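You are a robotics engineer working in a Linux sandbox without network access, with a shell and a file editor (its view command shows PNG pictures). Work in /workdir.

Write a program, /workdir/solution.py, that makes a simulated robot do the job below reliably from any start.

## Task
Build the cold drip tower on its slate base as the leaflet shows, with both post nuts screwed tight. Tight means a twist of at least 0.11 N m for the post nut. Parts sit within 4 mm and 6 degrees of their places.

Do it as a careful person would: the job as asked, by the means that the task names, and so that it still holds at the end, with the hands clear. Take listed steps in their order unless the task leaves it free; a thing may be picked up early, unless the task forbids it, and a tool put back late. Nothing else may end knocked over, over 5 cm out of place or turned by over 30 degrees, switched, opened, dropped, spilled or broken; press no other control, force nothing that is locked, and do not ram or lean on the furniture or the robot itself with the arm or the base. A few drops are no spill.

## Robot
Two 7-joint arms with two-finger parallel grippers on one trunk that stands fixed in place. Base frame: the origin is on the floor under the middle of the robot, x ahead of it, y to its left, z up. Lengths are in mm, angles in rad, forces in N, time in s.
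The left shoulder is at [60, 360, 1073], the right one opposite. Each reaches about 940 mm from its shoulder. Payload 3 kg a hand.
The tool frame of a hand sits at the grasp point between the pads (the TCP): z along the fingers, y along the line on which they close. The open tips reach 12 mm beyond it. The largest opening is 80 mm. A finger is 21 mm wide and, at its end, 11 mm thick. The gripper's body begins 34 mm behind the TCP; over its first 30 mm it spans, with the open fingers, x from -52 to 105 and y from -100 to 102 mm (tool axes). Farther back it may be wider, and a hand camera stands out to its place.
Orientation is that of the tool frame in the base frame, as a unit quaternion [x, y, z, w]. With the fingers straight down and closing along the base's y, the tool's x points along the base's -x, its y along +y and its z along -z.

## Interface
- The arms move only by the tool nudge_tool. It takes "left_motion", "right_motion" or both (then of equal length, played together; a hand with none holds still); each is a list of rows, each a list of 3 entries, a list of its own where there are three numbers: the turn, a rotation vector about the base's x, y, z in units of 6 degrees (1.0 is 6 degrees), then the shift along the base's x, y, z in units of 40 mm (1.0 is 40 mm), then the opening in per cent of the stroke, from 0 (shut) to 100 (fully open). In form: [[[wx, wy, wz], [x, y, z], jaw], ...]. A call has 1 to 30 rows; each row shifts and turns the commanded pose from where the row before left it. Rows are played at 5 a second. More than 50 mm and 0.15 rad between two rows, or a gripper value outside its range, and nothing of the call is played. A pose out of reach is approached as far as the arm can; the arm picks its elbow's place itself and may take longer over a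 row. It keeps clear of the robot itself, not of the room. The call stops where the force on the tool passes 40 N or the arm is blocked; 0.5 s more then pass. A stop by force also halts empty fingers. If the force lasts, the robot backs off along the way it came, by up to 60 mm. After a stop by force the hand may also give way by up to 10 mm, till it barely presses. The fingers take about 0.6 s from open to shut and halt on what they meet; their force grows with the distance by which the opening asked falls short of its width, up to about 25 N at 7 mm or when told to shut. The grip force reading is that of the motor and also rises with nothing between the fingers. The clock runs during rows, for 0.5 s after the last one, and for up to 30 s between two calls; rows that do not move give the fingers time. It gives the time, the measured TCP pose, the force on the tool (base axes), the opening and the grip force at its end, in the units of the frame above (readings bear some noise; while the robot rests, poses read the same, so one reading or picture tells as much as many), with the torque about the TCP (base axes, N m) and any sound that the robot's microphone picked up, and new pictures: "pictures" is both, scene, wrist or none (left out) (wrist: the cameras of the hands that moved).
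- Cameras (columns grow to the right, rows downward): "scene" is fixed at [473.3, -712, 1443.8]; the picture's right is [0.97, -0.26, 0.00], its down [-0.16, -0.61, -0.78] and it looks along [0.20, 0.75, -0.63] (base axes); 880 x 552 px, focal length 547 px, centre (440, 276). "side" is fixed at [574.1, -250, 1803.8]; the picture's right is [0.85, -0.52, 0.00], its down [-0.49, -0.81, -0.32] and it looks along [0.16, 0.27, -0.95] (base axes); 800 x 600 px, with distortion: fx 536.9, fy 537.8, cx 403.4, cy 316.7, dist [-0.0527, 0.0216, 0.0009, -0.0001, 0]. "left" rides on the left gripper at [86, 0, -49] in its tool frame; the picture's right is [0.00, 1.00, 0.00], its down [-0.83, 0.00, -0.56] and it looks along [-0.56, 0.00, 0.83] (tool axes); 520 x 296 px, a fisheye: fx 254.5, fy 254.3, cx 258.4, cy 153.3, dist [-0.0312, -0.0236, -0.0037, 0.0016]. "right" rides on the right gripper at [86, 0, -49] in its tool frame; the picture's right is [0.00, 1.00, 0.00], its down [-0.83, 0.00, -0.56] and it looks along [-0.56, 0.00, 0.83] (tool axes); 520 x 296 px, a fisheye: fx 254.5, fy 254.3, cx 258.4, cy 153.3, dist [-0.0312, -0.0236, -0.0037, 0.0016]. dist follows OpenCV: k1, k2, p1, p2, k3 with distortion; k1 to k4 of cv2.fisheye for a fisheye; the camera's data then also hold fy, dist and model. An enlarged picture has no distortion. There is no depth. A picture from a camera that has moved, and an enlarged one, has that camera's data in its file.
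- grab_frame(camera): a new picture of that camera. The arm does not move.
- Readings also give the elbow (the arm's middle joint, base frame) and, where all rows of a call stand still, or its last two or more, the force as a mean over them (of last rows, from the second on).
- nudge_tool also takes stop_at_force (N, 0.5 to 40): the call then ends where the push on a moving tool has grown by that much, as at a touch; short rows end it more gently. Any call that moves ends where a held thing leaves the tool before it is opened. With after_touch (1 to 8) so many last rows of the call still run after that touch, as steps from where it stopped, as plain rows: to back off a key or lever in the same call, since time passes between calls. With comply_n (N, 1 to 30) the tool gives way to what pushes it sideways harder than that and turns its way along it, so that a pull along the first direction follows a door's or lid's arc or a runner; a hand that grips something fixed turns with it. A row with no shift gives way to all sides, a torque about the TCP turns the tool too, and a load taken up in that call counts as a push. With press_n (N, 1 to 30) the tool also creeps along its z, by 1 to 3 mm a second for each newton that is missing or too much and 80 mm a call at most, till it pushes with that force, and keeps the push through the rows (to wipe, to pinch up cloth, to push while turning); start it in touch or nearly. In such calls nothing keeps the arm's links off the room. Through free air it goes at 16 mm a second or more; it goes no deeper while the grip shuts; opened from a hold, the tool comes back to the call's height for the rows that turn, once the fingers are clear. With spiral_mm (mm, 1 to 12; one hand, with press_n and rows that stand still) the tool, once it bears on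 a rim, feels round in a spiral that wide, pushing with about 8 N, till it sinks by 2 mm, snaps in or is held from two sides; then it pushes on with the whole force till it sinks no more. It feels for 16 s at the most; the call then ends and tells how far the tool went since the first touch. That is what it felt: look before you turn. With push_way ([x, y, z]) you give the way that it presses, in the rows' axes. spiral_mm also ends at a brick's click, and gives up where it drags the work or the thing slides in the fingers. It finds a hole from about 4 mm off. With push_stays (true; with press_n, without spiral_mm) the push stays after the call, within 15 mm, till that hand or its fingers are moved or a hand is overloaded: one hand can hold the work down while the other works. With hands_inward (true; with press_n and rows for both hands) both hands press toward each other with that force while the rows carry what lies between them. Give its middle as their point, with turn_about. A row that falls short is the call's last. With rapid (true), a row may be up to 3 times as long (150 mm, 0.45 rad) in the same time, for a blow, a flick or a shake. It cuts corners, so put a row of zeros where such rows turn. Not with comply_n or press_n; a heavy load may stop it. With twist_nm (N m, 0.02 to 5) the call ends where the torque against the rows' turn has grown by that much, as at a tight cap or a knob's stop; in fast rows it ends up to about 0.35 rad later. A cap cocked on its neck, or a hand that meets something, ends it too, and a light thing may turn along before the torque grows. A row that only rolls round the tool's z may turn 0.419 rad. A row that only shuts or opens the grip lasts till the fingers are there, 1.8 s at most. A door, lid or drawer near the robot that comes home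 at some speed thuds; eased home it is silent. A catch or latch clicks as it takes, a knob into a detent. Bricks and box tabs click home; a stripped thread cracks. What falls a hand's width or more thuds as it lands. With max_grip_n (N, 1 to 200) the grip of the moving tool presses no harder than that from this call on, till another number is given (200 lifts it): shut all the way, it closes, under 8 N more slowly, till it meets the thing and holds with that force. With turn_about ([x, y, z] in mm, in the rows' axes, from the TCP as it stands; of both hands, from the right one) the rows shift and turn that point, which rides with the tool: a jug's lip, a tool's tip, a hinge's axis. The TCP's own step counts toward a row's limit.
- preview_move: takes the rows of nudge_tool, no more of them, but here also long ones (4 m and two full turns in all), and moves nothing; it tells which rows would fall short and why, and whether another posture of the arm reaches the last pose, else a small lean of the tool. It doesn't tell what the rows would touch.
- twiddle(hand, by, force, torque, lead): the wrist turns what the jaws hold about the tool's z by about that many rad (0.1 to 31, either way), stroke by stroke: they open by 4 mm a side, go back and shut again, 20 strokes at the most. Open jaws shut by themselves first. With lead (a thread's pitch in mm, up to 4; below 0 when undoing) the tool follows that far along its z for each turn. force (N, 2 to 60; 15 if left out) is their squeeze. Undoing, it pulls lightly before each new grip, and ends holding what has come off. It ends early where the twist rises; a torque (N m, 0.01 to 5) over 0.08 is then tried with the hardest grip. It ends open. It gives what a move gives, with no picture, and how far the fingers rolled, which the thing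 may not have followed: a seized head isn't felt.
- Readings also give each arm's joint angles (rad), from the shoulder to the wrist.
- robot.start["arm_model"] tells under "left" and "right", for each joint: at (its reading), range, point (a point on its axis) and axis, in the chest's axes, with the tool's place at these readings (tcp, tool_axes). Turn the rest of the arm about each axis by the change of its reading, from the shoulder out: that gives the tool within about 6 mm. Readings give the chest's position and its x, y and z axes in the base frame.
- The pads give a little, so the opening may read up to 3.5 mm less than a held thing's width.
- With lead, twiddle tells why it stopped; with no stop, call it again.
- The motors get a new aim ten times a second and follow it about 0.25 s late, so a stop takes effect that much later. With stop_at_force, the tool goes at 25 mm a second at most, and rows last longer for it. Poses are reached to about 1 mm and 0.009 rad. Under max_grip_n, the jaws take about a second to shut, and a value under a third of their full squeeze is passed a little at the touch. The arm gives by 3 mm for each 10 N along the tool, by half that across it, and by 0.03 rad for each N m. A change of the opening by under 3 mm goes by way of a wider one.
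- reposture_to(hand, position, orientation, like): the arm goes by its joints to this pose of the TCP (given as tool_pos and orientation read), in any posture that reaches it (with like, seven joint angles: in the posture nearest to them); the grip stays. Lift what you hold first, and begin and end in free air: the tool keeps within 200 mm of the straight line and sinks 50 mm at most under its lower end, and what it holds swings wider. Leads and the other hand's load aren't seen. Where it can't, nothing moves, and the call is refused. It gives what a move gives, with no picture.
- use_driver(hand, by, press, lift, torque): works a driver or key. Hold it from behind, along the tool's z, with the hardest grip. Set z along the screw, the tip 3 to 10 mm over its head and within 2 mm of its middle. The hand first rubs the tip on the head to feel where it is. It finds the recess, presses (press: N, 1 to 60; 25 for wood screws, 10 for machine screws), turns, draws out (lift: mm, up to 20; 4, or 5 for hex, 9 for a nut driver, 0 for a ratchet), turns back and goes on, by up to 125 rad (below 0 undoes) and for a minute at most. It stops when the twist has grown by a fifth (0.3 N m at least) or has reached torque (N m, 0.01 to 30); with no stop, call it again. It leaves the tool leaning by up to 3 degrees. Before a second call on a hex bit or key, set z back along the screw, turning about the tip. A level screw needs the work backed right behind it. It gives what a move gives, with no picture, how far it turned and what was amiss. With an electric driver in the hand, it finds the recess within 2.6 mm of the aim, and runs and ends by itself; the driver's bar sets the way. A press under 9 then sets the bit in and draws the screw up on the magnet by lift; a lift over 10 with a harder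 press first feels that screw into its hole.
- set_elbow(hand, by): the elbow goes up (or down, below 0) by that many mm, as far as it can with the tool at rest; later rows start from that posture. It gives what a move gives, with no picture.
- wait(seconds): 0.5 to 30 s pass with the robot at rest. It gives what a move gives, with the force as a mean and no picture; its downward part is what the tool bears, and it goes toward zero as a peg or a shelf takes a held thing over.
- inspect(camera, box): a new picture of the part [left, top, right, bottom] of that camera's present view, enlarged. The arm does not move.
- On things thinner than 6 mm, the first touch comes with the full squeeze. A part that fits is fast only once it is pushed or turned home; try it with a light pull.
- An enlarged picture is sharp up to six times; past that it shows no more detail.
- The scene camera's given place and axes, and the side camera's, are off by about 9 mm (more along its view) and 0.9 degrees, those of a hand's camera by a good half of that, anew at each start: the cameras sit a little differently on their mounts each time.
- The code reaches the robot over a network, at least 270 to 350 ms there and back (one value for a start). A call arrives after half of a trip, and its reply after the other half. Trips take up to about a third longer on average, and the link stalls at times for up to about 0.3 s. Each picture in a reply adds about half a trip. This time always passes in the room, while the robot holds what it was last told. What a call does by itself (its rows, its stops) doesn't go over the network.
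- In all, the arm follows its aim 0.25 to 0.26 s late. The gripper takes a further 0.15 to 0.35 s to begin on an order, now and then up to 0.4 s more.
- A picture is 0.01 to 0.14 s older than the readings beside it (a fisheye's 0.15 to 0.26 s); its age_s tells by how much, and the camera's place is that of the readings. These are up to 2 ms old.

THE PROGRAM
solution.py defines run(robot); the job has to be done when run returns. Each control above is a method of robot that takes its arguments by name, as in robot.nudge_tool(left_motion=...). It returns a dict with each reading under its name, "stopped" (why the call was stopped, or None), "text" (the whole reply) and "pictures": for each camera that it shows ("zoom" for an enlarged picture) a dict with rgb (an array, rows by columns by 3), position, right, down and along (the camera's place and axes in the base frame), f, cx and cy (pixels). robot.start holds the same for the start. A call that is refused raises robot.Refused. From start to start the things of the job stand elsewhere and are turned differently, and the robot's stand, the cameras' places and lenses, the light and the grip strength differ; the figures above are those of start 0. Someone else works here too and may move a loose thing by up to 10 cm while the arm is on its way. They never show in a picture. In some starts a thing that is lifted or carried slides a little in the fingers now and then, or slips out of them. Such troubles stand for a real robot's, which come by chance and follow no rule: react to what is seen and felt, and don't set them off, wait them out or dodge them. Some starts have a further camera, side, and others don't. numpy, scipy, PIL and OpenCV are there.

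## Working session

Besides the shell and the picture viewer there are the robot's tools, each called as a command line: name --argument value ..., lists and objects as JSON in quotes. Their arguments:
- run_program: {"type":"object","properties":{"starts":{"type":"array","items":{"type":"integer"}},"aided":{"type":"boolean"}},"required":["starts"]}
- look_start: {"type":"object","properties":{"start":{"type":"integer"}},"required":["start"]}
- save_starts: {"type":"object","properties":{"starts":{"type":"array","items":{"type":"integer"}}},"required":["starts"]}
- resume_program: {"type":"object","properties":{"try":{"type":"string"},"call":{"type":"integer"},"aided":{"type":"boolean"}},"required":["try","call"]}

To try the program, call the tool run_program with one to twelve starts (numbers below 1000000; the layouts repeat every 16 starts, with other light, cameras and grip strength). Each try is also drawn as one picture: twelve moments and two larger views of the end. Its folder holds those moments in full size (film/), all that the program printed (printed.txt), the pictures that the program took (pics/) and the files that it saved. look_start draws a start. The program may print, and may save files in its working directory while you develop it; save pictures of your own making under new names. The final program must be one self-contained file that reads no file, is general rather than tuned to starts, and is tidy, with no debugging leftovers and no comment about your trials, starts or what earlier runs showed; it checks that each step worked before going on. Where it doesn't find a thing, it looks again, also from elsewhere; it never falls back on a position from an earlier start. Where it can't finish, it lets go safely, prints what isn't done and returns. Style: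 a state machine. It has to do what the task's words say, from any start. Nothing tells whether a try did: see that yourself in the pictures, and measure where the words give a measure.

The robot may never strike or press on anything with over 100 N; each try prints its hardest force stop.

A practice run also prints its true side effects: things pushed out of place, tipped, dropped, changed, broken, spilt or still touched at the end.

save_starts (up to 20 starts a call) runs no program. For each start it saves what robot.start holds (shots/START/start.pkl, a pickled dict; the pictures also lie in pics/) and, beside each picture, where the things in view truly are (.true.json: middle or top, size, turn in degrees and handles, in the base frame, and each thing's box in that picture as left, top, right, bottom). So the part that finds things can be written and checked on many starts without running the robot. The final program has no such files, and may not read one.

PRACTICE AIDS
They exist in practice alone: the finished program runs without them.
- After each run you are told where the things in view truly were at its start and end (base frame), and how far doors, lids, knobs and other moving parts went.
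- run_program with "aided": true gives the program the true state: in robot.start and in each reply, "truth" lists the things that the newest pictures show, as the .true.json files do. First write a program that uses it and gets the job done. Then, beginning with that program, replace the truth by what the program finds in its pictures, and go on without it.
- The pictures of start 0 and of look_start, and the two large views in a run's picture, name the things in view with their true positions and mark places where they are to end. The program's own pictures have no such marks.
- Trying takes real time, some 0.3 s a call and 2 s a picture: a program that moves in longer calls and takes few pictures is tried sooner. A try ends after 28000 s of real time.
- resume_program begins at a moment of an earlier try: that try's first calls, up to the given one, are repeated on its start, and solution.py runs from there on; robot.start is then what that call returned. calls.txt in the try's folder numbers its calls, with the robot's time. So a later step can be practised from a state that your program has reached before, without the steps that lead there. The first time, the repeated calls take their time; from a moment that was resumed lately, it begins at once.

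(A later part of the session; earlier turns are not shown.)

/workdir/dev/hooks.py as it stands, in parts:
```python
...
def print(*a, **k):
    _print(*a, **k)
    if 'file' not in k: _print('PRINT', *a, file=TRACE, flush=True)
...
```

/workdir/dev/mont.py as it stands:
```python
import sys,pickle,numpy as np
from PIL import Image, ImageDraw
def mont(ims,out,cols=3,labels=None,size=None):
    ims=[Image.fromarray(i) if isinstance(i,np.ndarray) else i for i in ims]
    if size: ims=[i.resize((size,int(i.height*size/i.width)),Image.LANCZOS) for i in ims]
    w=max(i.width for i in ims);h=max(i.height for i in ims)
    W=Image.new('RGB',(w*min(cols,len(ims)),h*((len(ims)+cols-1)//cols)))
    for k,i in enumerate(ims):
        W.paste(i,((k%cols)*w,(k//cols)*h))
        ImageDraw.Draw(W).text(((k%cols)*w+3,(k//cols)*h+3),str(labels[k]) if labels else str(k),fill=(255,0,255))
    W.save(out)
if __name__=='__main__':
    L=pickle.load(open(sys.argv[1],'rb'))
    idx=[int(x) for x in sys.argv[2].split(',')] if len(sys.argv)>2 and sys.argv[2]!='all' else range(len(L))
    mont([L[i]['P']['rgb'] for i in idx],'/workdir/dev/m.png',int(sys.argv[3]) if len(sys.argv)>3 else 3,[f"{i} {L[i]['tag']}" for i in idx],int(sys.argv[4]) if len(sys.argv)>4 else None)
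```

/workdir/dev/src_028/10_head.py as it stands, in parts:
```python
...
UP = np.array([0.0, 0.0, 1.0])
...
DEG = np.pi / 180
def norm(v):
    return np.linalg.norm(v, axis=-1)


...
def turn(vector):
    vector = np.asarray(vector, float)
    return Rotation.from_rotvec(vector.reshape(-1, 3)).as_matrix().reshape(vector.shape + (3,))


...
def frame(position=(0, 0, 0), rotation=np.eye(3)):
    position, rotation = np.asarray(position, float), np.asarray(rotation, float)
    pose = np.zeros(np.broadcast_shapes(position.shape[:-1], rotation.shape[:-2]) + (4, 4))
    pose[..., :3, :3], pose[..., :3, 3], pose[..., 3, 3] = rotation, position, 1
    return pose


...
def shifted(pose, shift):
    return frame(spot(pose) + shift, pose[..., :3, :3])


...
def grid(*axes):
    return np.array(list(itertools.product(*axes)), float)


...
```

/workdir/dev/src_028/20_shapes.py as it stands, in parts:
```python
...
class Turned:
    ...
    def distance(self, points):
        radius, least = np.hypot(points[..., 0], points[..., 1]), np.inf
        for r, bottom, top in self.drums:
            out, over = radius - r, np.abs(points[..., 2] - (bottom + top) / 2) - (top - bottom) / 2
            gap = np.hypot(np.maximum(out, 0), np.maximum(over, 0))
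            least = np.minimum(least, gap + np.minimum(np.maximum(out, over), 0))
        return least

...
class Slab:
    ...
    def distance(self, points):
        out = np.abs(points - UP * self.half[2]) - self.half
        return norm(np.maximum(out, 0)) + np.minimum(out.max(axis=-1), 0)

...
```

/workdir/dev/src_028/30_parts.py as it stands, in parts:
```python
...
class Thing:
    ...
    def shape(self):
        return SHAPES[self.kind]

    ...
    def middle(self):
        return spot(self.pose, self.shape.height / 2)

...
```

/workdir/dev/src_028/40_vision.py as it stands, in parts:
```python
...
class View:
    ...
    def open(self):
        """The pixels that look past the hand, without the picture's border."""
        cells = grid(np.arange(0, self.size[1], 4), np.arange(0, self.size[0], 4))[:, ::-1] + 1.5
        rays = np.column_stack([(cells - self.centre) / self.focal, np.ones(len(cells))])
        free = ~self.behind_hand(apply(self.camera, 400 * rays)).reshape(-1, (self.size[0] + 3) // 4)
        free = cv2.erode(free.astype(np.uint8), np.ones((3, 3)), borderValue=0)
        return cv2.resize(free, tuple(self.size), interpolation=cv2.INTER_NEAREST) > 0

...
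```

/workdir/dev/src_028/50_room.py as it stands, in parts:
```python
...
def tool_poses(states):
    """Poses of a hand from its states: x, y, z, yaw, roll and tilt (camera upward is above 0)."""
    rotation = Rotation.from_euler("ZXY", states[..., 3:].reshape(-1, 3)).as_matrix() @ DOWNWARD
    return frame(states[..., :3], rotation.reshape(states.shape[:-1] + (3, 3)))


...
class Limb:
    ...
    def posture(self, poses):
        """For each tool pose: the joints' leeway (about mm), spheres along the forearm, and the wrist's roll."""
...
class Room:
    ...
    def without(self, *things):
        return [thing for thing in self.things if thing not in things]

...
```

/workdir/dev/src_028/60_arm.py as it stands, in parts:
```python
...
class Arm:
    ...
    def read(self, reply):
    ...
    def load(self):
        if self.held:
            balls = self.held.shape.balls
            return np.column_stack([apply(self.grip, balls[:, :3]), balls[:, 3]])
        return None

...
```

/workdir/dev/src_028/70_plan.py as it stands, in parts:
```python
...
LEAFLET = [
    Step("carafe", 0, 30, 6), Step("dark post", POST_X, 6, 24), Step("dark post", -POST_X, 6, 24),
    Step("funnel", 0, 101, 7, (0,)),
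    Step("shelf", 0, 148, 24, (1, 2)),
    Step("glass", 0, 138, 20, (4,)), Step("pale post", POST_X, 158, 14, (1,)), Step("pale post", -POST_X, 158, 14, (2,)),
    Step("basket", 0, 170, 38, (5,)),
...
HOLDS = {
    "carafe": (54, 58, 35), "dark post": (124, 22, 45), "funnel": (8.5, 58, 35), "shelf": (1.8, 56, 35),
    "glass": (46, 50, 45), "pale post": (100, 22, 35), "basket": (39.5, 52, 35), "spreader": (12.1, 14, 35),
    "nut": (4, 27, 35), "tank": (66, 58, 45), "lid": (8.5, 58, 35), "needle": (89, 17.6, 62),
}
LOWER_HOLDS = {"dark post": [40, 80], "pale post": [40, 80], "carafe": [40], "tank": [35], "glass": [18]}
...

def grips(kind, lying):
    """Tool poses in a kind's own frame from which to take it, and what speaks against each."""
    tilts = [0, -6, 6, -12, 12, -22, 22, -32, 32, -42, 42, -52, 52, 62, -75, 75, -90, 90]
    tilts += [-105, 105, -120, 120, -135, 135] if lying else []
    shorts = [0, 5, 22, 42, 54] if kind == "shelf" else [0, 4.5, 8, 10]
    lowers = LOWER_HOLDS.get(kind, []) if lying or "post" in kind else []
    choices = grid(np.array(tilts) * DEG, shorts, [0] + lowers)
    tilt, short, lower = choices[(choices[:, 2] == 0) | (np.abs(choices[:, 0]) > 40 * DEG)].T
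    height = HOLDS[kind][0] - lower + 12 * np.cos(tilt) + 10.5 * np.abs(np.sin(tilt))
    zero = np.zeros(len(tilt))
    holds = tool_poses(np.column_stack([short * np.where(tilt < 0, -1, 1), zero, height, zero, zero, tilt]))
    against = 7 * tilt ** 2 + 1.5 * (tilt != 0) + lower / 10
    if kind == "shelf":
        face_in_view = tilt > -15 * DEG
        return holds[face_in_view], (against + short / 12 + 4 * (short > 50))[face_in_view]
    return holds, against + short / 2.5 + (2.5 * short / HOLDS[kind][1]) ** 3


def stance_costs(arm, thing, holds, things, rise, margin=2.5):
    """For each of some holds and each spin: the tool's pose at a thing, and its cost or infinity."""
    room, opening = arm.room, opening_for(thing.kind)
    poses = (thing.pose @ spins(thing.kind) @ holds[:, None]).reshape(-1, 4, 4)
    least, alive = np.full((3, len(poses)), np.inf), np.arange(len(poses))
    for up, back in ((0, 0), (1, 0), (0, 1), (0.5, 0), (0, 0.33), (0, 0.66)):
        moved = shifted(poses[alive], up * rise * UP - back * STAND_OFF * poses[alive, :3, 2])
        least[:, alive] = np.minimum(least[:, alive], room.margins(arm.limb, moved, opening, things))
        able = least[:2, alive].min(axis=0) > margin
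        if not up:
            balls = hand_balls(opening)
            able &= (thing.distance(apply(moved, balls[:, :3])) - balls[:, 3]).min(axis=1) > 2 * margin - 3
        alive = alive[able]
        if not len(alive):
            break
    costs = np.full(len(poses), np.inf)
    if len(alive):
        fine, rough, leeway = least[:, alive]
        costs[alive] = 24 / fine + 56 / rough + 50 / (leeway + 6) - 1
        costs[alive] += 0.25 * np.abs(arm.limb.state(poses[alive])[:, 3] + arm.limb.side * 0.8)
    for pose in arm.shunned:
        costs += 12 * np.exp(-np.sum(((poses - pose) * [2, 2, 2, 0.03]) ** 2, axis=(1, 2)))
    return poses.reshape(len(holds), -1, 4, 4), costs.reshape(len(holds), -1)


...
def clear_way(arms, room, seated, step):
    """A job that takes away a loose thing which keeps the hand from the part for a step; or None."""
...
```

```bash
cd /workdir && python3 - <<'E'
import pickle
for s in (64,65,66,72,73,77):
    L=pickle.load(open(f'runs/027_start{s}/log.pkl','rb'))
    T=L[-1]['truth']
    print(s, L[-1]['tag'], [(t['name'][-8:], int(t['centre'][1]), round(t['centre'][2],1), int(t['yaw'])) for t in T if 'nut' in t['name'] or 'pale' in t['name']])
E
```

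```text
64 review [('ale post', 83, 977.0, -150), ('ale post', -64, 977.0, -122), ('post nut', 83, 1044.0, 40), ('post nut', -64, 1044.0, -8)]
65 review [('ale post', 134, 977.0, -145), ('ale post', -13, 977.0, -130), ('post nut', 134, 1044.0, -123), ('post nut', -13, 1044.0, 37)]
66 review [('ale post', 34, 977.0, -160), ('ale post', -114, 977.0, -125), ('post nut', 34, 1044.0, -123), ('post nut', -114, 1044.0, -73)]
72 review [('ale post', -65, 977.0, -141), ('ale post', -214, 977.0, -128), ('post nut', -65, 1044.0, -102), ('post nut', -214, 1044.0, -170)]
73 review [('ale post', 34, 977.0, -134), ('ale post', -115, 977.0, -122), ('post nut', 34, 1044.0, 20), ('post nut', -115, 1044.0, 112)]
77 review [('ale post', 34, 977.0, -141), ('ale post', -113, 977.0, -118), ('post nut', -113, 1044.0, -97), ('post nut', 34, 1044.0, 113)]
```

```bash
cd /workdir && cat dev/t_plan2.py; echo ------; cat dev/t_mover.py; echo -----; cat dev/build.py; python3 - <<'E'
import json,glob
import numpy as np
for s in range(16):
    f=sorted(glob.glob(f'shots/{s}/pics/*side*.true.json')+glob.glob(f'shots/{s}/pics/*scene*.true.json'))
    print(s,f[:1]); break
E
```

```text
exec(open('/workdir/dev/t_plan.py').read().split("if __name__")[0])
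for s in map(int,sys.argv[1:]):
    room,arms,loose=world(s); out=[]; t0=time.time(); seated={}; vetted=[]
    for t in loose:
        if t.kind=='shelf': room.things.append(Thing('shelf rest',shifted(t.pose,-10*UP)))
    for a in arms: a.aim=a.tool=a.rest
    while len(seated)<16 and len(out)<26:
        j=next_job(arms,room,seated,vetted)
        if not j: out.append('STUCK'); break
        t=j.thing; g=inverse(t.pose)@j.pick; a=j.arm
        tl=np.degrees(np.arccos(min(1,-g[2,2])))*np.sign(g[2,0]); sh=norm(g[:2,3])
        for b in arms:
            if b is not a and b.aim is not b.rest:
                if b.route(b.rest) is None: out.append('NOREST')
                b.aim=b.rest
        a.gap=a.opening=opening_for(t.kind); r=a.route(drawn_back(j.pick)); 
        a.tool=j.pick; a.hold(t); a.aim=shifted(j.pick,HOLDS[t.kind][2]*UP); a.gap=HOLDS[t.kind][1]; a.opening=0
        t.pose=a.aim@a.grip; b0=room.beyond_mat(t.middle); B=Builder.__new__(Builder); B.job=j; B.room=room; a.go=lambda p,last=0,a=a:setattr(a,'aim',p); B.draw_in(); t.pose=a.aim@a.grip
        if b0>-45: out.append('<%.0f>%.0f'%(b0,room.beyond_mat(t.middle)))
        P,C=stance_costs(a,Thing(t.kind,j.target),inverse(a.grip)[None],room.without(t),HOVER+j.entry); p=P[0,C.argmin()]
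        r2=a.route(shifted(p,(HOVER+j.entry)*UP)); a.held=None; a.aim=drawn_back(p); a.gap=a.opening=opening_for(t.kind)
        cl=lambda q:room.margins(a.limb,np.array([drawn_back(q,b) for b in (0,20,40,60)]),opening_for(t.kind),room.without(t))[1].min()
        out.append(('' if j.step else '*')+f"{t.kind[:3]}{j.arm.name[0].upper()}{j.cost:.0f}"+(f"t{tl:.0f}" if abs(tl)>1 else '')+(f"s{sh:.0f}" if sh>1 else '')+'[%.0f,%.0f]'%(cl(j.pick),cl(p))+('' if r is not None else '!R1')+('' if r2 is not None else '!R2'))
        t.pose=j.target
        if j.step: seated[j.step]=t
        if j.step and t.kind=='nut':
            for b in arms: b.aim=b.tool=b.rest
            sj=screwing(arms,t,j.step,room.things)
            if not sj: out.append('NOSCREW'); continue
            sj.arm.aim=sj.arm.tool=drawn_back(sj.pick,6); h=sj.arm.other; bp=bracing(h,seated[UPPER_SHELF],room.things); h.gap=h.opening=80
            out.append('NOBRACE' if bp is None else 'br%.0f%s'%(lean(bp)/DEG-180,'' if h.route(drawn_back(bp),sj.arm.sweep) is not None else '!R3'))
            for b in arms: b.aim=b.tool=b.rest
    print(s,' '.join(out),'%.0fs'%(time.time()-t0),flush=True)
------
exec(open('/workdir/dev/t_plan.py').read().split("if __name__")[0])
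rng=np.random.default_rng(1)
for s in map(int,sys.argv[1:]):
    room,arms,loose=world(s); out=[]; t0=time.time(); seated={}; vetted=[]
    for t in loose:
        if t.kind=='shelf': room.things.append(Thing('shelf rest',shifted(t.pose,-10*UP)))
    for a in arms: a.aim=a.tool=a.rest
    while len(seated)<16 and len(out)<40:
        j=next_job(arms,room,seated,vetted)
        if not j: out.append('STUCK'); break
        t=j.thing
        if j.step and t.kind in('carafe','funnel','basket','spreader','nut','lid','tank','pale post','glass'):
            p0=t.pose; res=''
            for k in range(2):
                for _ in range(50):
                    a=rng.uniform(0,6.28); t.pose=shifted(p0,rng.uniform(50,100)*np.array([np.cos(a),np.sin(a),0]))
                    b=t.shape.balls
                    if room.gaps(apply(t.pose,b[:,:3]),b[:,3],room.without(t)).min()>8 and room.beyond_mat(t.middle)<-10: break
                k=next_job(arms,room,seated,list(vetted))
                if k: res+='.' if k.step else 's'
                else: res+=('c' if clear_way(arms,room,seated,j.step) else 'X%s'%(t.middle[:2]-[0,Y0[s]]).astype(int))
            t.pose=p0; out.append(t.kind[:3]+res)
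        t.pose=j.target
        if j.step: seated[j.step]=t
    print(s,' '.join(out),'%.0fs'%(time.time()-t0),flush=True)
-----
import sys,glob
src=''.join(open(f).read() for f in sorted(glob.glob('/workdir/src/*.py')))
for extra in sys.argv[1:]: src+='\n\n'+open(extra).read()
open('/workdir/solution.py','w').write(src); compile(src,'solution.py','exec'); print(len(src.splitlines()),'lines')
0 ['shots/0/pics/000_scene.true.json']
```

```bash
cd /workdir && sed -n 262,335p runs/028_start106/trace.txt | cut -c1-260
```

```text
    v88 basket share=0.88 credit=0.65 d=[-0.4  0.5  0.1] at=[841.4 225.  748.6] lean=[0. 0.]
    #260 nudge_tool {'stop_at_force': 6} p=[840.3, 227.0, 806.1] F=[0.4, 0.4, 0.6] M=[0.02, 0.0, 0.0] gap=72.1 
grasp basket #260 t=689.7 cpu=134
    v89 basket share=0.88 credit=0.85 d=[0.2 0.  0.3] at=[841.5 225.  748.9] lean=[0.  0.1]
    #262 nudge_tool {'stop_at_force': 6} p=[841.9, 224.2, 799.4] F=[-0.1, -0.2, 0.1] M=[-0.01, 0.01, 0.01] gap=72.1 
lift basket #263 t=694.0 cpu=134
    #264 nudge_tool {'stop_at_force': 15} p=[842.2, 225.6, 834.4] F=[-0.4, -0.9, -0.4] M=[0.02, 0.01, -0.01] gap=0.0 stopped in row 7 (left hand): the held thing left the tool; the commanded pose is now the measured one
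PRINT lift: the left hand has lost what it held
recover basket #264 t=696.5 cpu=134
withdraw basket #264 t=696.5 cpu=134
    #266 nudge_tool {'stop_at_force': 15} p=[842.4, 226.0, 873.9] F=[0.5, -0.8, 0.3] M=[-0.01, 0.0, 0.01] gap=72.1 
recheck basket #266 t=700.8 cpu=134
    v90 basket share=0.88 credit=0.81 d=[3.4 5.4 0.3] at=[845.  230.4 749.2] lean=[0.1 0. ]
    examine basket [841.5 225.  772.9] v91 -> [845.  230.4 773.2] 0 0.88 0.81
choose basket #270 t=708.5 cpu=136
approach basket #270 t=708.5 cpu=136 left cost=12 step=8 from=[845.  230.4 773.2] tilt=-0
    v92 basket share=0.89 credit=0.77 d=[-0.2  0.3 -0.5] at=[844.8 230.7 748.7] lean=[0.2 0. ]
    #274 nudge_tool {'stop_at_force': 6} p=[844.3, 232.3, 805.2] F=[-0.3, 0.1, 0.2] M=[-0.03, 0.02, -0.03] gap=72.1 
grasp basket #274 t=719.0 cpu=137
    v93 basket share=0.85 credit=0.81 d=[ 0.2 -0.   0.2] at=[845.  230.7 748.9] lean=[0. 0.]
    #276 nudge_tool {'stop_at_force': 6} p=[846.2, 230.4, 799.6] F=[0.0, -0.3, 0.4] M=[-0.02, 0.0, -0.06] gap=72.1 
lift basket #277 t=723.4 cpu=137
    #278 nudge_tool {'stop_at_force': 15} p=[845.3, 230.9, 834.3] F=[-0.6, 1.1, 0.1] M=[0.0, 0.02, 0.01] gap=50.9 
    v94 basket share=0.86 credit=0.82 d=[ 0.5 -0.   0.1] at=[844.2 231.  784.1] lean=[-0.   0.1]
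draw_in basket #279 t=725.6 cpu=137
carry basket #279 t=725.6 cpu=137
    #280 nudge_tool {} p=[634.6, 124.4, 1042.2] F=[-1.4, -1.1, 0.8] M=[0.08, -0.08, -0.06] gap=0.0 heard: thud | stopped in row 23 (left hand): the held thing left the tool; the commanded pose is now the measured one
PRINT carry: the left hand has lost what it held
recover basket #280 t=734.1 cpu=139
withdraw basket #280 t=734.1 cpu=139
    #282 nudge_tool {'stop_at_force': 15} p=[635.3, 125.9, 1081.3] F=[0.2, -1.0, -0.9] M=[-0.01, -0.02, -0.01] gap=72.6 
seek basket #282 t=738.4 cpu=139
    search basket up=True n=4374 v[95, 96] 1s [([651, 150, 773], 0, 0.75), ([672, 140, 773], 0, 0.23), ([630, 162, 773], 0, 0.21)]
    search ring up=True n=4374 v[95, 96] 0s []
choose #286 t=746.1 cpu=141
review #286 t=746.1 cpu=141
    #290 nudge_tool {} p=[707.6, -41.5, 1124.0] F=[-0.6, 0.3, -0.4] M=[-0.01, -0.03, 0.02] gap=42.1 Q [0.087, 0.675, 0.611, 1.052, -0.354, 1.527, -2.321] ypr=[167.9   0.1  -1.1]
    #291 nudge_tool {} p=[719.5, -41.5, 1125.7] F=[-0.9, -0.3, -0.1] M=[0.0, -0.01, -0.04] gap=42.1 Q [0.105, 0.726, 0.623, 0.97, -0.398, 1.555, -2.534] ypr=[-180.     0.1   -0.2]
    v97 carafe share=0.71 credit=0.48 d=[-0.1 -0.2 -0.5] at=[664.5 -41.  778. ] lean=[0. 0.]
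    v97 dark post share=0.89 credit=0.75 d=[ 1.2 -0.2 -1. ] at=[665.4  33.5 753.5] lean=[0. 0.]
    v97 dark post share=0.91 credit=0.81 d=[ 0.8 -0.3 -0.6] at=[ 665.  -115.2  753.9] lean=[0. 0.]
    v97 funnel share=0.69 credit=0.42 d=[ 0.2 -0.3 -0.5] at=[664.6 -41.  849. ] lean=[0. 0.]
    v97 shelf share=0.87 credit=0.67 d=[ 0.1 -0.2 -0.2] at=[664.9 -41.3 896.3] lean=[0. 0.]
    v97 glass share=0.80 credit=0.79 d=[-0.3 -0.  -0. ] at=[664.2 -41.5 886.5] lean=[0. 0.]
    v97 pale post share=0.92 credit=0.84 d=[-0.2 -0.2  0. ] at=[664.5  33.7 906.5] lean=[0. 0.]
    v97 pale post share=0.88 credit=0.77 d=[ 0.3 -0.5  0.4] at=[ 665.  -115.   906.9] lean=[0. 0.]
choose #292 t=769.2 cpu=143
approach basket #292 t=769.2 cpu=144 left cost=9 step=8 from=[651.2 149.7 772.5] tilt=0
    v99 basket share=0.91 credit=0.75 d=[0.  0.5 0.3] at=[651.2 150.2 748.8] lean=[0. 0.]
    #298 nudge_tool {'stop_at_force': 6} p=[651.1, 153.0, 804.7] F=[0.4, 0.3, -0.6] M=[-0.01, 0.0, 0.01] gap=72.6 
grasp basket #298 t=792.8 cpu=144
    v100 basket share=0.89 credit=0.83 d=[-0.2 -0.2 -0. ] at=[651.  150.  748.7] lean=[0.  0.1]
    #300 nudge_tool {'stop_at_force': 6} p=[652.1, 150.4, 799.1] F=[1.4, -0.2, 0.5] M=[-0.01, -0.02, 0.01] gap=72.6 
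lift basket #301 t=797.4 cpu=145
    #302 nudge_tool {'stop_at_force': 15} p=[651.2, 150.4, 834.7] F=[0.0, 0.0, -0.9] M=[-0.02, 0.0, -0.03] gap=49.8 
    v101 basket share=0.86 credit=0.80 d=[0.4 0.3 0.1] at=[650.7 149.7 784.1] lean=[0.2 0.1]
draw_in basket #303 t=799.6 cpu=145
carry basket #303 t=799.6 cpu=145
align basket #305 t=809.8 cpu=146
    v102 basket share=0.81 credit=0.73 d=[-0.  0. -0.] at=[663.6 -37.2 980.6] lean=[0.2 0. ]
    v102 glass share=0.88 credit=0.85 d=[-0.2  0.2  0. ] at=[664.4 -41.2 886.5] lean=[0. 0.]
    #307 nudge_tool {'stop_at_force': 5} p=[664.9, -41.1, 1018.9] F=[-0.1, 0.1, -0.1] M=[-0.02, 0.01, -0.01] gap=49.8 
    v103 basket share=0.81 credit=0.71 d=[-0. -0.  0.] at=[664.6 -41.3 968.5] lean=[-0.2 -0.1]
    v103 glass share=0.84 credit=0.81 d=[-0.5  0.3  0. ] at=[663.9 -41.  886.5] lean=[0. 0.]
    #309 nudge_tool {'stop_at_force': 5} p=[665.0, -40.9, 1010.4] F=[0.1, 0.2, -0.4] M=[0.02, 0.0, 0.0] gap=49.8 
enter basket #309 t=816.3 cpu=148 short=41.53 tool=[-61.6   0.5   0.1]
    #310 nudge_tool {'stop_at_force': 3.5} p=[664.9, -40.9, 999.8] F=[0.2, 0.4, -0.7] M=[0.01, -0.01, -0.01] gap=49.8 
insert basket #310 t=818.8 cpu=148 short=30.93 tool=[-61.6   0.5   0.1]
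    #311 nudge_tool {'stop_at_force': 3.5} p=[664.6, -41.3, 969.1] F=[0.6, 0.5, 0.2] M=[-0.04, 0.01, -0.01] gap=49.7 stopped in row 22 (left hand): FORCE
release basket #311 t=824.0 cpu=148 short=0.23 tool=[-61.6   0.5   0.1]
verify basket #313 t=827.7 cpu=148
    v104 basket share=0.84 credit=0.69 d=[ 0.2 -1.   0. ] at=[664.4 -41.9 918.5] lean=[0.  0.1]
    v104 basket share=0.85 credit=0.70 d=[ 0.2 -0.9  0. ] at=[664.4 -41.8 918.5] lean=[0. 0.]
choose basket #314 t=827.7 cpu=148
```

```bash
cd /workdir && cat dev/t_plan.py | head -50; cat dev/vis.py | head -40; python3 - <<'E'
import json,glob
import numpy as np
Y0={0:10,1:60,2:-40,3:10,4:10,5:-40,6:-90,7:10,8:-140,9:-40,10:-40,11:-90,12:60,13:-40,14:10,15:-40}
import collections
D=collections.defaultdict(list)
for s in range(16):
    seen={}
    for f in glob.glob(f'shots/{s}/pics/*.true.json'):
        T=json.load(open(f)); T=T['things'] if isinstance(T,dict) else T
        for t in T: seen[(t['name'],tuple(t['centre']))]=t
    for (n,c),t in seen.items(): D[n].append((int(c[0]),int(c[1]-Y0[s])))
for n in D: print(n,sorted(set(D[n])))
E
```

```text
exec(open('/workdir/dev/vis.py').read())
class Fake: pass
def world(s):
    r=Fake(); r.start=pickle.load(open(f'/workdir/shots/{s}/start.pkl','rb')); room=Room(); arms=[Arm(r,n,room) for n in('left','right')]; arms[0].other,arms[1].other=arms[::-1]
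    room.base=Thing('base',frame([665,Y0[s],748],turn(UP*np.pi/2))); T=truth(s)
    for t in T:
        if s==7 and t.kind=='nut' and t.middle[1]>400: t.pose=resting('nut',turn(UP*np.pi/2)@turn([0,84*DEG,0]),np.array([605.,409]),740)
        if s==4 and t.kind=='basket': R=turn(UP*np.pi/2)@turn([0,22*DEG,0]); t.pose=frame(np.array([831,402,769])-24*R[:,2],R)
    room.things=[room.base]+T+[Thing('ring',frame([710,Y0[s]+d,748])) for d in(-165,165)]+[Thing(STANDS[t.kind],t.pose) for t in T if t.kind in("needle","dark post","pale post")]
    return room,arms,T
if __name__=='__main__':
  for s in map(int,sys.argv[1:]):
    room,arms,loose=world(s); out=[]; t0=time.time()
    for st in LEAFLET:
        tg=nominal(room.base,st); C=[t for t in loose if t.kind==st.kind]
        J=[j for j in(plan(arms,t,tg,st,room.things) for t in C) if j]
        if J:
            j=min(J,key=lambda j:j.cost); t=j.thing; g=inverse(t.pose)@j.pick
            tl=np.degrees(np.arccos(min(1,-g[2,2])))*np.sign(g[2,0]); sh=norm(g[:2,3])
            out.append(f"{st.kind[:3]}{j.arm.name[0].upper()}{j.cost:.0f}"+(f"t{tl:.0f}" if abs(tl)>1 else '')+(f"s{sh:.0f}" if sh>1 else ''))
        else:
            t=C[0]; j=plan(arms,t,None,None,room.things); out.append(f"[{st.kind[:3]} {'stage%.0f'%j.cost if j else 'BLOCKED'}]")
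        loose.remove(t); t.pose=tg
    print(s,' '.join(out),'%.0fs'%(time.time()-t0),flush=True)
import glob,pickle,sys,time,json
for f in sorted(glob.glob('/workdir/src/*.py')): exec(compile(open(f).read(),f,'exec'))
sys.path.insert(0,'/workdir/dev')
from mont import mont
np.set_printoptions(precision=2,suppress=True,linewidth=170)
def mkview(l,mount=None):
    if 'png' in l:
        s=l['stated']; P=dict(rgb=cv2.imdecode(np.frombuffer(l['png'],np.uint8),1),f=l['f'],cx=l['c'][0],cy=l['c'][1],position=s[:3,3],right=s[:3,0],down=s[:3,1],along=s[:3,2])
        return View(P,l['mount'] if mount is None else mount,l['tool'],l['gap'])
    h=l['tag'].split('@')[1]; st=l['st']
    tool=frame(st[h+'_tool_pos'],Rotation.from_quat(st[h+'_orientation']).as_matrix())
    return View(l['P'],np.eye(4) if mount is None else mount,tool,st[h+'_finger_gap'])
def draw(view,things,others=(),z=1,gamma=0.8,apart=5):
    im=cv2.resize((255*(view.rgb/255.)**gamma).astype(np.uint8),None,fx=z,fy=z,interpolation=cv2.INTER_CUBIC)
    for t in things:
        for u in outline(view,t,others,apart)[1]:
            u=np.round((u+0.5)*z-0.5).astype(int); im[u[1]:u[1]+(1 if z>1 else 2),u[0]:u[0]+2]=(0,255,0)
    return im
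KIND={'dark post':'dark post','pale post':'pale post','tower shelf':'shelf','amber carafe':'carafe','carafe funnel':'funnel','brew glass':'glass','coffee basket':'basket','copper spreader':'spreader','blue water tank':'tank','tank lid':'lid','drip needle':'needle','post nut':'nut'}
Y0={0:10,1:60,2:-40,3:10,4:10,5:-40,6:-90,7:10,8:-140,9:-40,10:-40,11:-90,12:60,13:-40,14:10,15:-40}
def truth(s):
    T={}
    for f in glob.glob(f'/workdir/shots/{s%16}/pics/*.true.json'):
        d=json.load(open(f)); d=d.get('things',d) if isinstance(d,dict) else d
        for t in d: T[(t['name'],tuple(t['centre']))]=t
    return [Thing(KIND[t['name']],frame([*t['centre'][:2],t['foot_top_z'][0]],turn(UP*np.pi/2))) for t in T.values()]
dark post [(825, -325), (825, 325)]
pale post [(745, -325), (745, 325)]
tower shelf [(825, -125), (825, 125)]
amber carafe [(539, 113), (552, 117), (554, 50), (555, 72), (561, 45), (564, -28), (572, 355), (582, 372), (588, 185), (590, 163), (605, 155), (611, 164), (630, 218), (635, 177), (685, 261), (726, 251)]
carafe funnel [(541, 22), (544, 46), (550, 182), (561, 309), (565, 294), (567, 156), (572, 255), (574, 352), (588, 296), (597, 303), (611, 270), (648, 368), (683, 329), (713, 223), (731, 245), (749, 237)]
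brew glass [(546, -25), (580, 337), (617, 156), (636, 162), (710, 165), (800, 274), (888, 315), (909, 312), (910, -47), (912, 369), (914, 53), (914, 199)]
coffee basket [(539, -13), (539, 228), (546, 244), (559, 32), (591, 342), (667, 188), (669, 329), (674, 265), (682, 202), (689, 356), (720, 238), (831, 392), (842, 265), (885, 260), (903, 106), (908, 262)]
copper spreader [(542, -291), (556, 52), (606, -326), (661, -363), (665, -303), (669, -345), (680, -284), (683, -258), (686, -325), (736, -208), (746, -244), (809, -268), (884, -376), (908, -258), (911, -292), (912, -295)]
blue water tank [(554, -84), (562, 26), (563, -98), (564, -350), (574, -303), (599, -165), (632, -373), (710, -217), (710, -165), (742, -209), (753, -155), (897, -317), (912, -271)]
tank lid [(539, -117), (541, -221), (542, -268), (543, -148), (558, -180), (564, -55), (565, -320), (566, -301), (570, -356), (570, -303), (571, -314), (591, -172), (598, -179), (631, -187), (673, -250), (701, -252)]
drip needle [(605, -241)]
post nut [(534, -182), (537, -173), (548, -51), (561, -288), (605, 399), (608, 308), (619, -324), (622, -307), (632, -157), (648, 391), (653, 376), (668, 365), (699, 229), (703, -364), (716, 226), (756, 9), (757, 238), (759, -23), (764, -183), (815, 283), (831, -378), (849, 395), (857, -245), (870, 394), (877, 303), (878, 272), (885, 165), (890, -355), (893, 299), (898, -352), (910, -257), (915, -214)]
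```

```bash
cd /workdir && cat > dev/t_rand.py <<'E'
src=open('/workdir/dev/t_plan2.py').read()
exec(src.split("for s in map")[0])
_world=world
if sys.argv[1]=='gaps':
    for s in range(16):
        room,arms,T=_world(s); out=[]
        for t in T:
            if t.kind in('dark post','pale post','shelf','needle'): continue
            p=np.append(t.middle[:2],760)
            g=[(float(o.distance(np.append(t.middle[:2],o.middle[2])[None])[0]-t.shape.radius),o.kind) for o in room.without(t) if not(o.kind=='ring' and norm((o.middle-t.middle)[:2])<3)]
            out.append('%s%.0f%s'%(t.kind[:3],min(g)[0],min(g)[1][:2]))
        print(s,out)
    sys.exit()
def world(seed):
    rng=np.random.default_rng(seed); s=int(rng.choice([0,1,2,6,8,3,5]))
    room,arms,T=_world(s); y0=Y0[s]
    mov=[t for t in T if t.kind not in('dark post','pale post','shelf','needle')]
    for t in mov: room.things.remove(t)
    nut=0
    for t in sorted(mov,key=lambda t:t.kind not in('glass','tank')):
        side=1 if t.kind in('carafe','funnel','glass','basket') else -1
        if t.kind=='nut': side=1-2*nut; nut=1
        if t.kind in('glass','tank') and rng.random()<0.25:
            t.pose=frame([710,y0+165*side,748],turn(UP*np.pi/2)); room.things.append(t); continue
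        while True:
            xy=np.array([rng.uniform(535,915),y0+side*rng.uniform(-50,375)])
            g=min(float(o.distance(np.append(xy,o.middle[2])[None])[0]-t.shape.radius) for o in room.things)
            if g>float(os.environ.get('GAP',18)): break
        t.pose=frame([*xy,748],turn(UP*np.pi/2)); room.things.append(t)
    return room,arms,T
import os
body="for s in map"+src.split("for s in map")[1]
body=body.replace("if not j: out.append('STUCK'); break","j=j or clear_way(arms,room,seated,[q for q in LEAFLET if q not in seated][0])\n        if not j:\n            k=[q for q in LEAFLET if q not in seated][0].kind; out.append('STUCK %s %s y0=%d'%(k,[t.middle.astype(int).tolist() for t in room.things if t.kind==k],room.middle[1])); break")
body=body.replace("len(out)<26","len(out)<50")
if __name__=='__main__': exec(body)
E
python3 dev/t_rand.py gaps
```

```text
0 ['car59ba', 'fun40ba', 'gla61ba', 'bas27pa', 'spr39li', 'tan36ba', 'lid39sp', 'nut55po', 'nut44po']
1 ['car43ba', 'fun99nu', 'gla39ba', 'bas45sh', 'spr22pa', 'tan36ba', 'lid28ne', 'nut23ri', 'nut27sp']
2 ['car35ba', 'fun71nu', 'gla32sh', 'bas23ri', 'spr48ne', 'tan27ba', 'lid34ri', 'nut71fu', 'nut57ta']
3 ['car22gl', 'fun52nu', 'gla22ca', 'bas41ca', 'spr32sh', 'tan30po', 'lid17ba', 'nut52fu', 'nut71ne']
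4 ['car27ba', 'fun96gl', 'gla24ri', 'bas28po', 'spr40pa', 'tan29ne', 'lid37ne', 'nut26ri', 'nut33pa']
5 ['car42ri', 'fun23sh', 'gla46po', 'bas45ba', 'spr42pa', 'tan1ri', 'lid30ne', 'nut50ca', 'nut26po']
6 ['car59fu', 'fun59ca', 'gla18po', 'bas-4ri', 'spr43ne', 'tan-10ri', 'lid53ba', 'nut29po', 'nut56sh']
7 ['car33gl', 'fun64nu', 'gla33ca', 'bas24sh', 'spr52po', 'tan18ba', 'lid31ne', 'nut62fu', 'nut40ri']
8 ['car17ba', 'fun29gl', 'gla29fu', 'bas39pa', 'spr20po', 'tan48sp', 'lid28ne', 'nut47sh', 'nut39ne']
9 ['car56fu', 'fun22pa', 'gla40ba', 'bas25ba', 'spr50li', 'tan36ba', 'lid48ne', 'nut16po', 'nut15sh']
10 ['car26ba', 'fun4ri', 'gla31ba', 'bas22sh', 'spr38po', 'tan36ba', 'lid80ne', 'nut22ba', 'nut48sh']
11 ['car26ba', 'fun30ba', 'gla36sh', 'bas28fu', 'spr28ba', 'tan83pa', 'lid27ne', 'nut47po', 'nut48ba']
12 ['car33nu', 'fun42ba', 'gla25po', 'bas69ca', 'spr-1ri', 'tan19ba', 'lid44ba', 'nut31sh', 'nut51po']
13 ['car31ba', 'fun66pa', 'gla59po', 'bas72ca', 'spr42ne', 'tan76ne', 'lid22ne', 'nut18sh', 'nut25ba']
14 ['car28ba', 'fun37ba', 'gla36sh', 'bas-2ri', 'spr43sh', 'tan36ne', 'lid31ne', 'nut46po', 'nut18ri']
15 ['car20ba', 'fun73ba', 'gla40ba', 'bas28sh', 'spr53po', 'tan-2ri', 'lid19ne', 'nut93pa', 'nut43ne']
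```

```bash
cd /workdir && export OMP_NUM_THREADS=1 OPENBLAS_NUM_THREADS=1; (timeout 560 python3 dev/t_rand.py $(seq 100 2 160) > /tmp/r1.txt 2>&1 &) ; timeout 560 python3 dev/t_rand.py $(seq 101 2 161) > /tmp/r2.txt 2>&1; cat /tmp/r1.txt /tmp/r2.txt | wc -l; cat /tmp/r1.txt /tmp/r2.txt | grep -E 'STUCK|!R|NO|Error' | sed -E 's/\[[-0-9]+,[-0-9]+\]//g; s/<-?[0-9]+>-?[0-9]+ //g' | cut -c1-420
```

```text
26
102 *nutR22t32s10 carL4 darL5t-12 darR5 funL26t52s10 sheR11s22 STUCK glass [[912, -36, 783]] y0=-90 26s
104 *sprR11t32 *nutR8 carR3 darL5t-12 darR5 funR7 sheR8 glaR6t-12 palL4 palR3 STUCK basket [[908, -18, 772]] y0=-140 33s
108 carL5 darL5 darR5 funL25t-12s4 sheL10t-12s5 STUCK glass [[914, 39, 783]] y0=10 21s
124 carL3 darL5 darR5 funL8 sheR9t12 glaL9t-22 palL3 palR3 STUCK basket [[912, -11, 772]] y0=-40 33s
103 *sprR16t32s5 *nutL14 carL4 darL5t-12 darR5 funL7 sheR11s22 glaL6 palL3 palR3 basR8 sprR11 sheL18t32s42 nutL5 br-55 STUCK nut [[665, -16, 1051], [910, -46, 757]] y0=-90 33s
107 *nutL9 STUCK carafe [[911, 31, 787]] y0=10 16s
109 carL4 darL5t-12 darR5 funL14t-6 sheR8t12 glaR4 palL3 palR3 STUCK basket [[902, -11, 772]] y0=-90 21s
111 carL4 darL5t-12 darR5 STUCK funnel [[903, -35, 756]] y0=-90 19s
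117 carL3 darL5 darR5 funL7 sheR11t-12s5 glaL5 palL3 palR3 *basL7t-22 basL9 STUCK spreader [[906, 26, 758]] y0=10 34s
```

```bash
cd /workdir && cat > /tmp/far.py <<'E'
exec(open('/workdir/dev/t_plan.py').read().split("if __name__")[0])
R=[]
for s in range(16):
    room,arms,T=world(s)
    if s==0: print([a.limb.shoulder for a in arms])
    for t in T:
        if t.middle[0]>860: R.append((min(norm((t.middle-a.limb.shoulder)[:2]) for a in arms),s,t.kind,t.middle.astype(int).tolist(),Y0[s]))
for r in sorted(R)[::-1][:14]: print('%.0f'%r[0],r[1:])
E
python3 /tmp/far.py; cat /tmp/r1.txt /tmp/r2.txt | sed -E 's/\[[-0-9]+,[-0-9]+\]//g; s/<-?[0-9]+>-?[0-9]+ //g' | cut -c1-330
```

```text
[array([  60.,  360., 1073.]), array([  60., -360., 1073.])]
904 (14, 'glass', [914, 63, 783], 10)
893 (2, 'glass', [910, -87, 783], -40)
890 (11, 'glass', [914, 109, 783], -90)
878 (7, 'basket', [903, 116, 772], 10)
862 (10, 'nut', [915, -254, 757], -40)
858 (13, 'nut', [885, 125, 757], -40)
855 (14, 'spreader', [908, -248, 758], 10)
855 (7, 'spreader', [912, -285, 758], 10)
854 (5, 'glass', [909, 272, 783], -40)
854 (8, 'tank', [912, -411, 793], -140)
853 (13, 'glass', [912, 329, 783], -40)
852 (15, 'spreader', [911, -332, 758], -40)
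850 (6, 'nut', [910, -347, 757], -90)
849 (8, 'nut', [878, 132, 757], -140)
100 *funL24t42s4 carL3 darL5 darR5 funR7 sheR11t-12s5 glaL8t-22 palL3 palR3 basL8 *sprR11t-22 sprL10 sheL15t22s42 nutL6 br-55 nutR8t-12 br-65 tanR4 lidL7 neeR10t-22 35s
102 *nutR22t32s10 carL4 darL5t-12 darR5 funL26t52s10 sheR11s22 STUCK glass [[912, -36, 783]] y0=-90 26s
104 *sprR11t32 *nutR8 carR3 darL5t-12 darR5 funR7 sheR8 glaR6t-12 palL4 palR3 STUCK basket [[908, -18, 772]] y0=-140 33s
106 *basR19t42s8 carL4 darL5t-12 darR5 funL8 sheR11s22 glaL6 palL3 palR3 basR10 sprR11 sheL18t32s42 nutL8t-12 br-55 nutR11t32 br-65 tanR8t-32 lidR7t-22 neeR10t-22 27s
108 carL5 darL5 darR5 funL25t-12s4 sheL10t-12s5 STUCK glass [[914, 39, 783]] y0=10 21s
110 *sprR14t12 carL28t52s10 darL5t-12 darR5 funR7 sheR11s42 glaR5 palL4 palR3 *basL9t-32 basR9 sprR10 sheL28t42s54 nutL9t-12 br-55 nutR7 br-65 tanR8t-32 lidR6 neeR10t-22 52s
112 carL4 darL5 darR5 funL11 sheL9t12 glaL4 palL3 palR3 *basL7t-22 basL8 *sprR11t-22 sprR12 sheR17t22s42 nutL6 br-45 nutR5 br-65 tanL4 lidR7t-12 neeL10t-22 40s
114 *nutL7 carL37t12s10 darL5 darR5 funL8 sheL11s5 glaL7t-12 palL3 palR3 basL10 sprL10 sheR17t32s42 nutL5 br-45 nutR9t-22 br-65 tanL3 lidR7t-12 neeL10t-22 33s
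116 *nutL14t32 carL3 darL5 darR5 funL7 sheL9t12 glaL8t-22 palL3 palR3 basL9 sprL11 sheR17t32s42 nutL5 br-45 nutR6 br-65 tanR5t-12 lidR13t-22 neeL10t-22 28s
118 carL4 darL5 darR5 funR7 sheR9t12 glaL4 palL3 palR3 basL9 sprR11 sheL16t22s42 nutL5 br-55 nutL11t-22 br-65 tanR3 lidR9t-22 neeR10t-22 26s
120 carL3 darL5 darR5 funL8 sheR9t12 glaL5 palL3 palR3 basL8 *sprR11t-22 sprL10 sheL16t22s42 nutL6 br-55 nutR5 br-65 tanR3 lidR7t-12 neeR10t-22 38s
122 *basL28t42s4 carL4 darL5 darR5 funR6 sheR9t12 glaL5 palL3 palR3 basL8 sprR17t-6 sheL16t22s42 nutL8t-12 br-55 nutR13t-6 br-65 tanR5 lidR10t-22 neeR10t-22 35s
124 carL3 darL5 darR5 funL8 sheR9t12 glaL9t-22 palL3 palR3 STUCK basket [[912, -11, 772]] y0=-40 33s
126 carL4 darL5 darR5 *funL20t-22s8 funR7 sheR14s22 glaL4 palL3 palR3 basL9 *sprR8t-22 sprL10 sheL16t22s42 nutL10t22 br-55 nutR6 br-65 tanR8t-32 lidR6 neeR10t-22 51s
128 *sprR10t22 *lidR13t32 carL5 darL5t-12 darR5 funR10 sheR8 glaR3 palL4 palR3 basR9 sprR14 sheL28t42s54 nutL9t-22 br-55 nutR7 br-65 tanR4 lidR8t-12 neeR10t-22 34s
130 *nutR7 carL6t-12 darL5 darR5 funR6 sheR11t-12s5 glaL5 palL3 palR3 basL9 sprL18t-6 sheL15t22s42 nutL5 br-55 nutR6 br-65 tanR4 lidR14t-12 neeR10t-22 34s
101 carL4 darL5 darR5 funL8 sheR14s22 glaL4 palL3 palR3 *basL7t22 basL9 sprL12 sheL16t22s42 nutL6 br-55 nutR9 br-65 tanR3 lidR19t42 neeR10t-22 38s
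103 *sprR16t32s5 *nutL14 carL4 darL5t-12 darR5 funL7 sheR11s22 glaL6 palL3 palR3 basR8 sprR11 sheL18t32s42 nutL5 br-55 STUCK nut [[665, -16, 1051], [910, -46, 757]] y0=-90 33s
105 *nutR22t32s8 carL4 darL5 darR5 funL9 sheL9t12 glaL4 palL3 palR3 basL8 sprR20t52s5 sheR17t32s42 nutL8t-12 br-45 nutR7 br-65 tanR5t-12 lidL9t-22 neeL10t-22 29s
107 *nutL9 STUCK carafe [[911, 31, 787]] y0=10 16s
109 carL4 darL5t-12 darR5 funL14t-6 sheR8t12 glaR4 palL3 palR3 STUCK basket [[902, -11, 772]] y0=-90 21s
111 carL4 darL5t-12 darR5 STUCK funnel [[903, -35, 756]] y0=-90 19s
113 carL11t-32 darL5 darR5 funL7 sheR14s22 glaL5 palL3 palR3 basL9 *sprR8t-22 sprR11 sheL16t22s42 nutL5 br-55 nutR7 br-65 tanR8t-32 lidR10t-22 neeR10t-22 31s
115 *funR12t32 *nutR7 carR3 darL5t-12 darR5 funR6 sheR8 glaR4 palL4 palR3 basR10 *sprR9t-22 sprR10 sheL28t42s54 nutL6 br-55 nutR9 br-65 tanR3 lidR7t-12 neeR10t-22 42s
117 carL3 darL5 darR5 funL7 sheR11t-12s5 glaL5 palL3 palR3 *basL7t-22 basL9 STUCK spreader [[906, 26, 758]] y0=10 34s
119 carL9t-32 darL5 darR5 funR8 sheR14s22 glaL4 palL3 palR3 basL8 sprL13 sheL16t22s42 nutL8 br-55 nutR14t-32 br-65 tanR8t-32 lidR7t-12 neeR10t-22 25s
```

```bash
cd /workdir && cat > dev/t_far.py <<'E'
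exec(open('/workdir/dev/t_plan.py').read().split("if __name__")[0])
room,arms,T=world(int(sys.argv[1]))
room.things=[t for t in room.things if t.kind in('base','shelf','dark post','pale post','ring','needle')]
room.things+=[Thing('shelf rest',shifted(t.pose,-10*UP)) for t in room.things if t.kind=='shelf']
for kind in ('glass','tank','basket','spreader','nut','carafe','funnel','lid'):
    out=[]
    for y in (110,90,70,55,40,25,10,0):
        t=Thing(kind,frame([915,y,748],turn(UP*np.pi/2)))
        holds,against=grips(kind,False); best=(np.inf,)
        for a in arms[:1]:
            P,C=stance_costs(a,t,holds,room.things,HOLDS[kind][2]); tot=against+C.min(axis=1); k=tot.argmin()
            if np.isfinite(tot[k]):
                p=P[k,C[k].argmin()]; g=holds[k]
                best=(tot[k],np.degrees(np.arccos(min(1,-g[2,2])))*np.sign(g[2,0]),norm(g[:2,3]),a.limb.posture(p[None])[0][0])
        out.append('%d:'%norm((t.middle-arms[0].limb.shoulder)[:2])+('-' if len(best)<2 else 'c%.0ft%.0fs%.0fl%.1f'%best))
    print(kind,*out)
E
python3 dev/t_far.py 0; grep -A14 -m1 '^approach glass' runs/028_start110/trace.txt | cut -c1-220
```

```text
glass 890:c11t42s0l5.2 896:c14t42s4l3.2 902:c16t42s4l1.1 907:c18t42s10l0.9 912:- 918:- 923:- 927:-
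tank 890:c10t-32s0l3.7 896:c11t-42s0l5.4 902:c13t42s4l4.9 907:c16t42s8l3.1 912:c18t-42s10l1.6 918:- 923:- 927:-
basket 890:c12t42s0l3.9 896:c15t32s10l3.1 902:c18t42s8l2.5 907:- 912:- 918:- 923:- 927:-
spreader 890:c20t32s8l0.9 896:c31t42s10l0.0 902:- 907:- 912:- 918:- 923:- 927:-
nut 890:c20t32s10l0.9 896:- 902:- 907:- 912:- 918:- 923:- 927:-
carafe 890:c11t42s0l6.7 896:c13t-32s10l5.6 902:c14t42s4l2.7 907:c17t42s10l2.5 912:- 918:- 923:- 927:-
funnel 890:c18t32s10l2.0 896:- 902:- 907:- 912:- 918:- 923:- 927:-
lid 890:c18t32s10l2.0 896:- 902:- 907:- 912:- 918:- 923:- 927:-
approach glass #74 t=216.0 cpu=90 left cost=20 step=None from=[913.3  63.3 783.4] tilt=-42
    v33 glass share=0.90 credit=0.87 d=[ 0.2 -0.2  0.1] at=[913.5  63.1 748.5] lean=[0.1 0. ]
    #79 nudge_tool {'stop_at_force': 6} p=[899.7, 62.6, 814.4] F=[-0.2, 0.3, 0.3] M=[0.0, -0.01, 0.03] gap=69.9 
grasp glass #79 t=260.1 cpu=90
    v34 glass share=0.91 credit=0.88 d=[ 0.1  0.1 -0.1] at=[913.7  63.3 748.4] lean=[0.1 0. ]
    #81 nudge_tool {'stop_at_force': 6} p=[906.9, 63.3, 809.8] F=[-1.0, -0.3, -0.3] M=[0.0, -0.02, -0.01] gap=69.9 
lift glass #82 t=264.9 cpu=91
    #83 nudge_tool {'stop_at_force': 15} p=[907.3, 63.3, 854.8] F=[0.0, 1.2, -1.7] M=[0.01, 0.03, 0.0] gap=49.1 
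    v35 glass share=0.91 credit=0.88 d=[0.1 0.  0.1] at=[914.1  63.1 793.6] lean=[0.2 0. ]
draw_in glass #84 t=267.5 cpu=91
carry glass #85 t=270.3 cpu=91
align glass #88 t=291.8 cpu=96
    v36 glass share=0.91 credit=0.88 d=[ 0.1 -0.9 -0.2] at=[ 706.7 -156.7  793. ] lean=[-0.3 -0.8]
    #90 nudge_tool {'stop_at_force': 5} p=[711.3, -146.0, 840.3] F=[0.2, 0.0, -0.3] M=[0.0, 0.02, 0.02] gap=48.7 
    v37 glass share=0.90 credit=0.87 d=[-0. -0.  0.] at=[ 709.2 -155.2  778.7] lean=[0.1 0.1]
```

```bash
cd /workdir && cat /tmp/ed.py; python3 - <<'E'
p='/workdir/src/70_plan.py'; s=open(p).read()
old=s[s.index('def grips('):s.index('def stance_costs(')]
new='''def grips(kind, lying):
    """Tool poses in a kind's own frame from which to take it, and what speaks against each.

    A grip is tilted, stops short of the thing's axis, and may be lower than the usual one. Those at
    the very tips of the fingers are for things at the end of the arm's reach.
    """
    width = HOLDS[kind][1]
    tilts = [0, -6, 6, -12, 12, -22, 22, -32, 32, -42, 42, -52, 52, 62, -75, 75, -90, 90]
    tilts += [-105, 105, -120, 120, -135, 135] if lying else []
    shorts = [0, 5, 22, 42, 54] if kind == "shelf" else [0, 4.5, 8, 10]
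    lowers = LOWER_HOLDS.get(kind, []) if lying or "post" in kind else []
    choices = [choice for choice in grid(tilts, shorts, [0] + lowers) if not choice[2] or abs(choice[0]) > 40]
    if kind != "shelf" and not lying:
        choices += [choice for choice in grid([-42, -32, 32, 42], [13, 17, 21], [0]) if choice[1] < 10 + width / 4]
    tilt, short, lower = (np.array(choices) * [DEG, 1, 1]).T
    height = HOLDS[kind][0] - lower + 12 * np.cos(tilt) + 10.5 * np.abs(np.sin(tilt))
    zero = np.zeros(len(tilt))
    holds = tool_poses(np.column_stack([short * np.where(tilt < 0, -1, 1), zero, height, zero, zero, tilt]))
    against = 7 * tilt ** 2 + 1.5 * (tilt != 0) + lower / 10
    if kind == "shelf":
        face_in_view = tilt > -15 * DEG
        return holds[face_in_view], (against + short / 12 + 4 * (short > 50))[face_in_view]
    return holds, against + short / 2.5 + (2.5 * short / width) ** 3 + 4 * np.maximum(short - 10, 0)


'''
open(p,'w').write(s.replace(old,new))
E
python3 dev/t_far.py 0
```

```text
def sub(f,a,b):
    f='/workdir/'+f; s=open(f).read(); assert a in s,(f,a); open(f,'w').write(s.replace(a,b,1))
def between(f,a,b,new):
    f='/workdir/'+f; s=open(f).read(); i=s.index(a); j=s.index(b,i+1) if b else len(s); open(f,'w').write(s[:i]+new+s[j:])
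glass 890:c11t42s0l5.2 896:c14t42s4l3.2 902:c16t42s4l1.1 907:c18t42s10l0.9 912:c49t42s17l1.7 918:c71t-42s21l1.3 923:- 927:-
tank 890:c10t-32s0l3.7 896:c11t-42s0l5.4 902:c13t42s4l4.9 907:c16t42s8l3.1 912:c18t-42s10l1.6 918:c48t-42s17l2.4 923:c67t-42s21l0.8 927:-
basket 890:c12t42s0l3.9 896:c15t32s10l3.1 902:c18t42s8l2.5 907:c31t42s13l2.0 912:c50t42s17l0.4 918:c84t-42s21l0.0 923:- 927:-
spreader 890:c20t32s8l0.9 896:c31t42s10l0.0 902:- 907:- 912:- 918:- 923:- 927:-
nut 890:c20t32s10l0.9 896:- 902:- 907:- 912:- 918:- 923:- 927:-
carafe 890:c11t42s0l6.7 896:c13t-32s10l5.6 902:c14t42s4l2.7 907:c17t42s10l2.5 912:c32t42s13l0.1 918:c51t-42s17l0.2 923:- 927:-
funnel 890:c18t32s10l2.0 896:c45t42s13l1.3 902:c68t32s21l1.0 907:- 912:- 918:- 923:- 927:-
lid 890:c18t32s10l2.0 896:c45t42s13l1.3 902:c68t32s21l1.0 907:- 912:- 918:- 923:- 927:-
```

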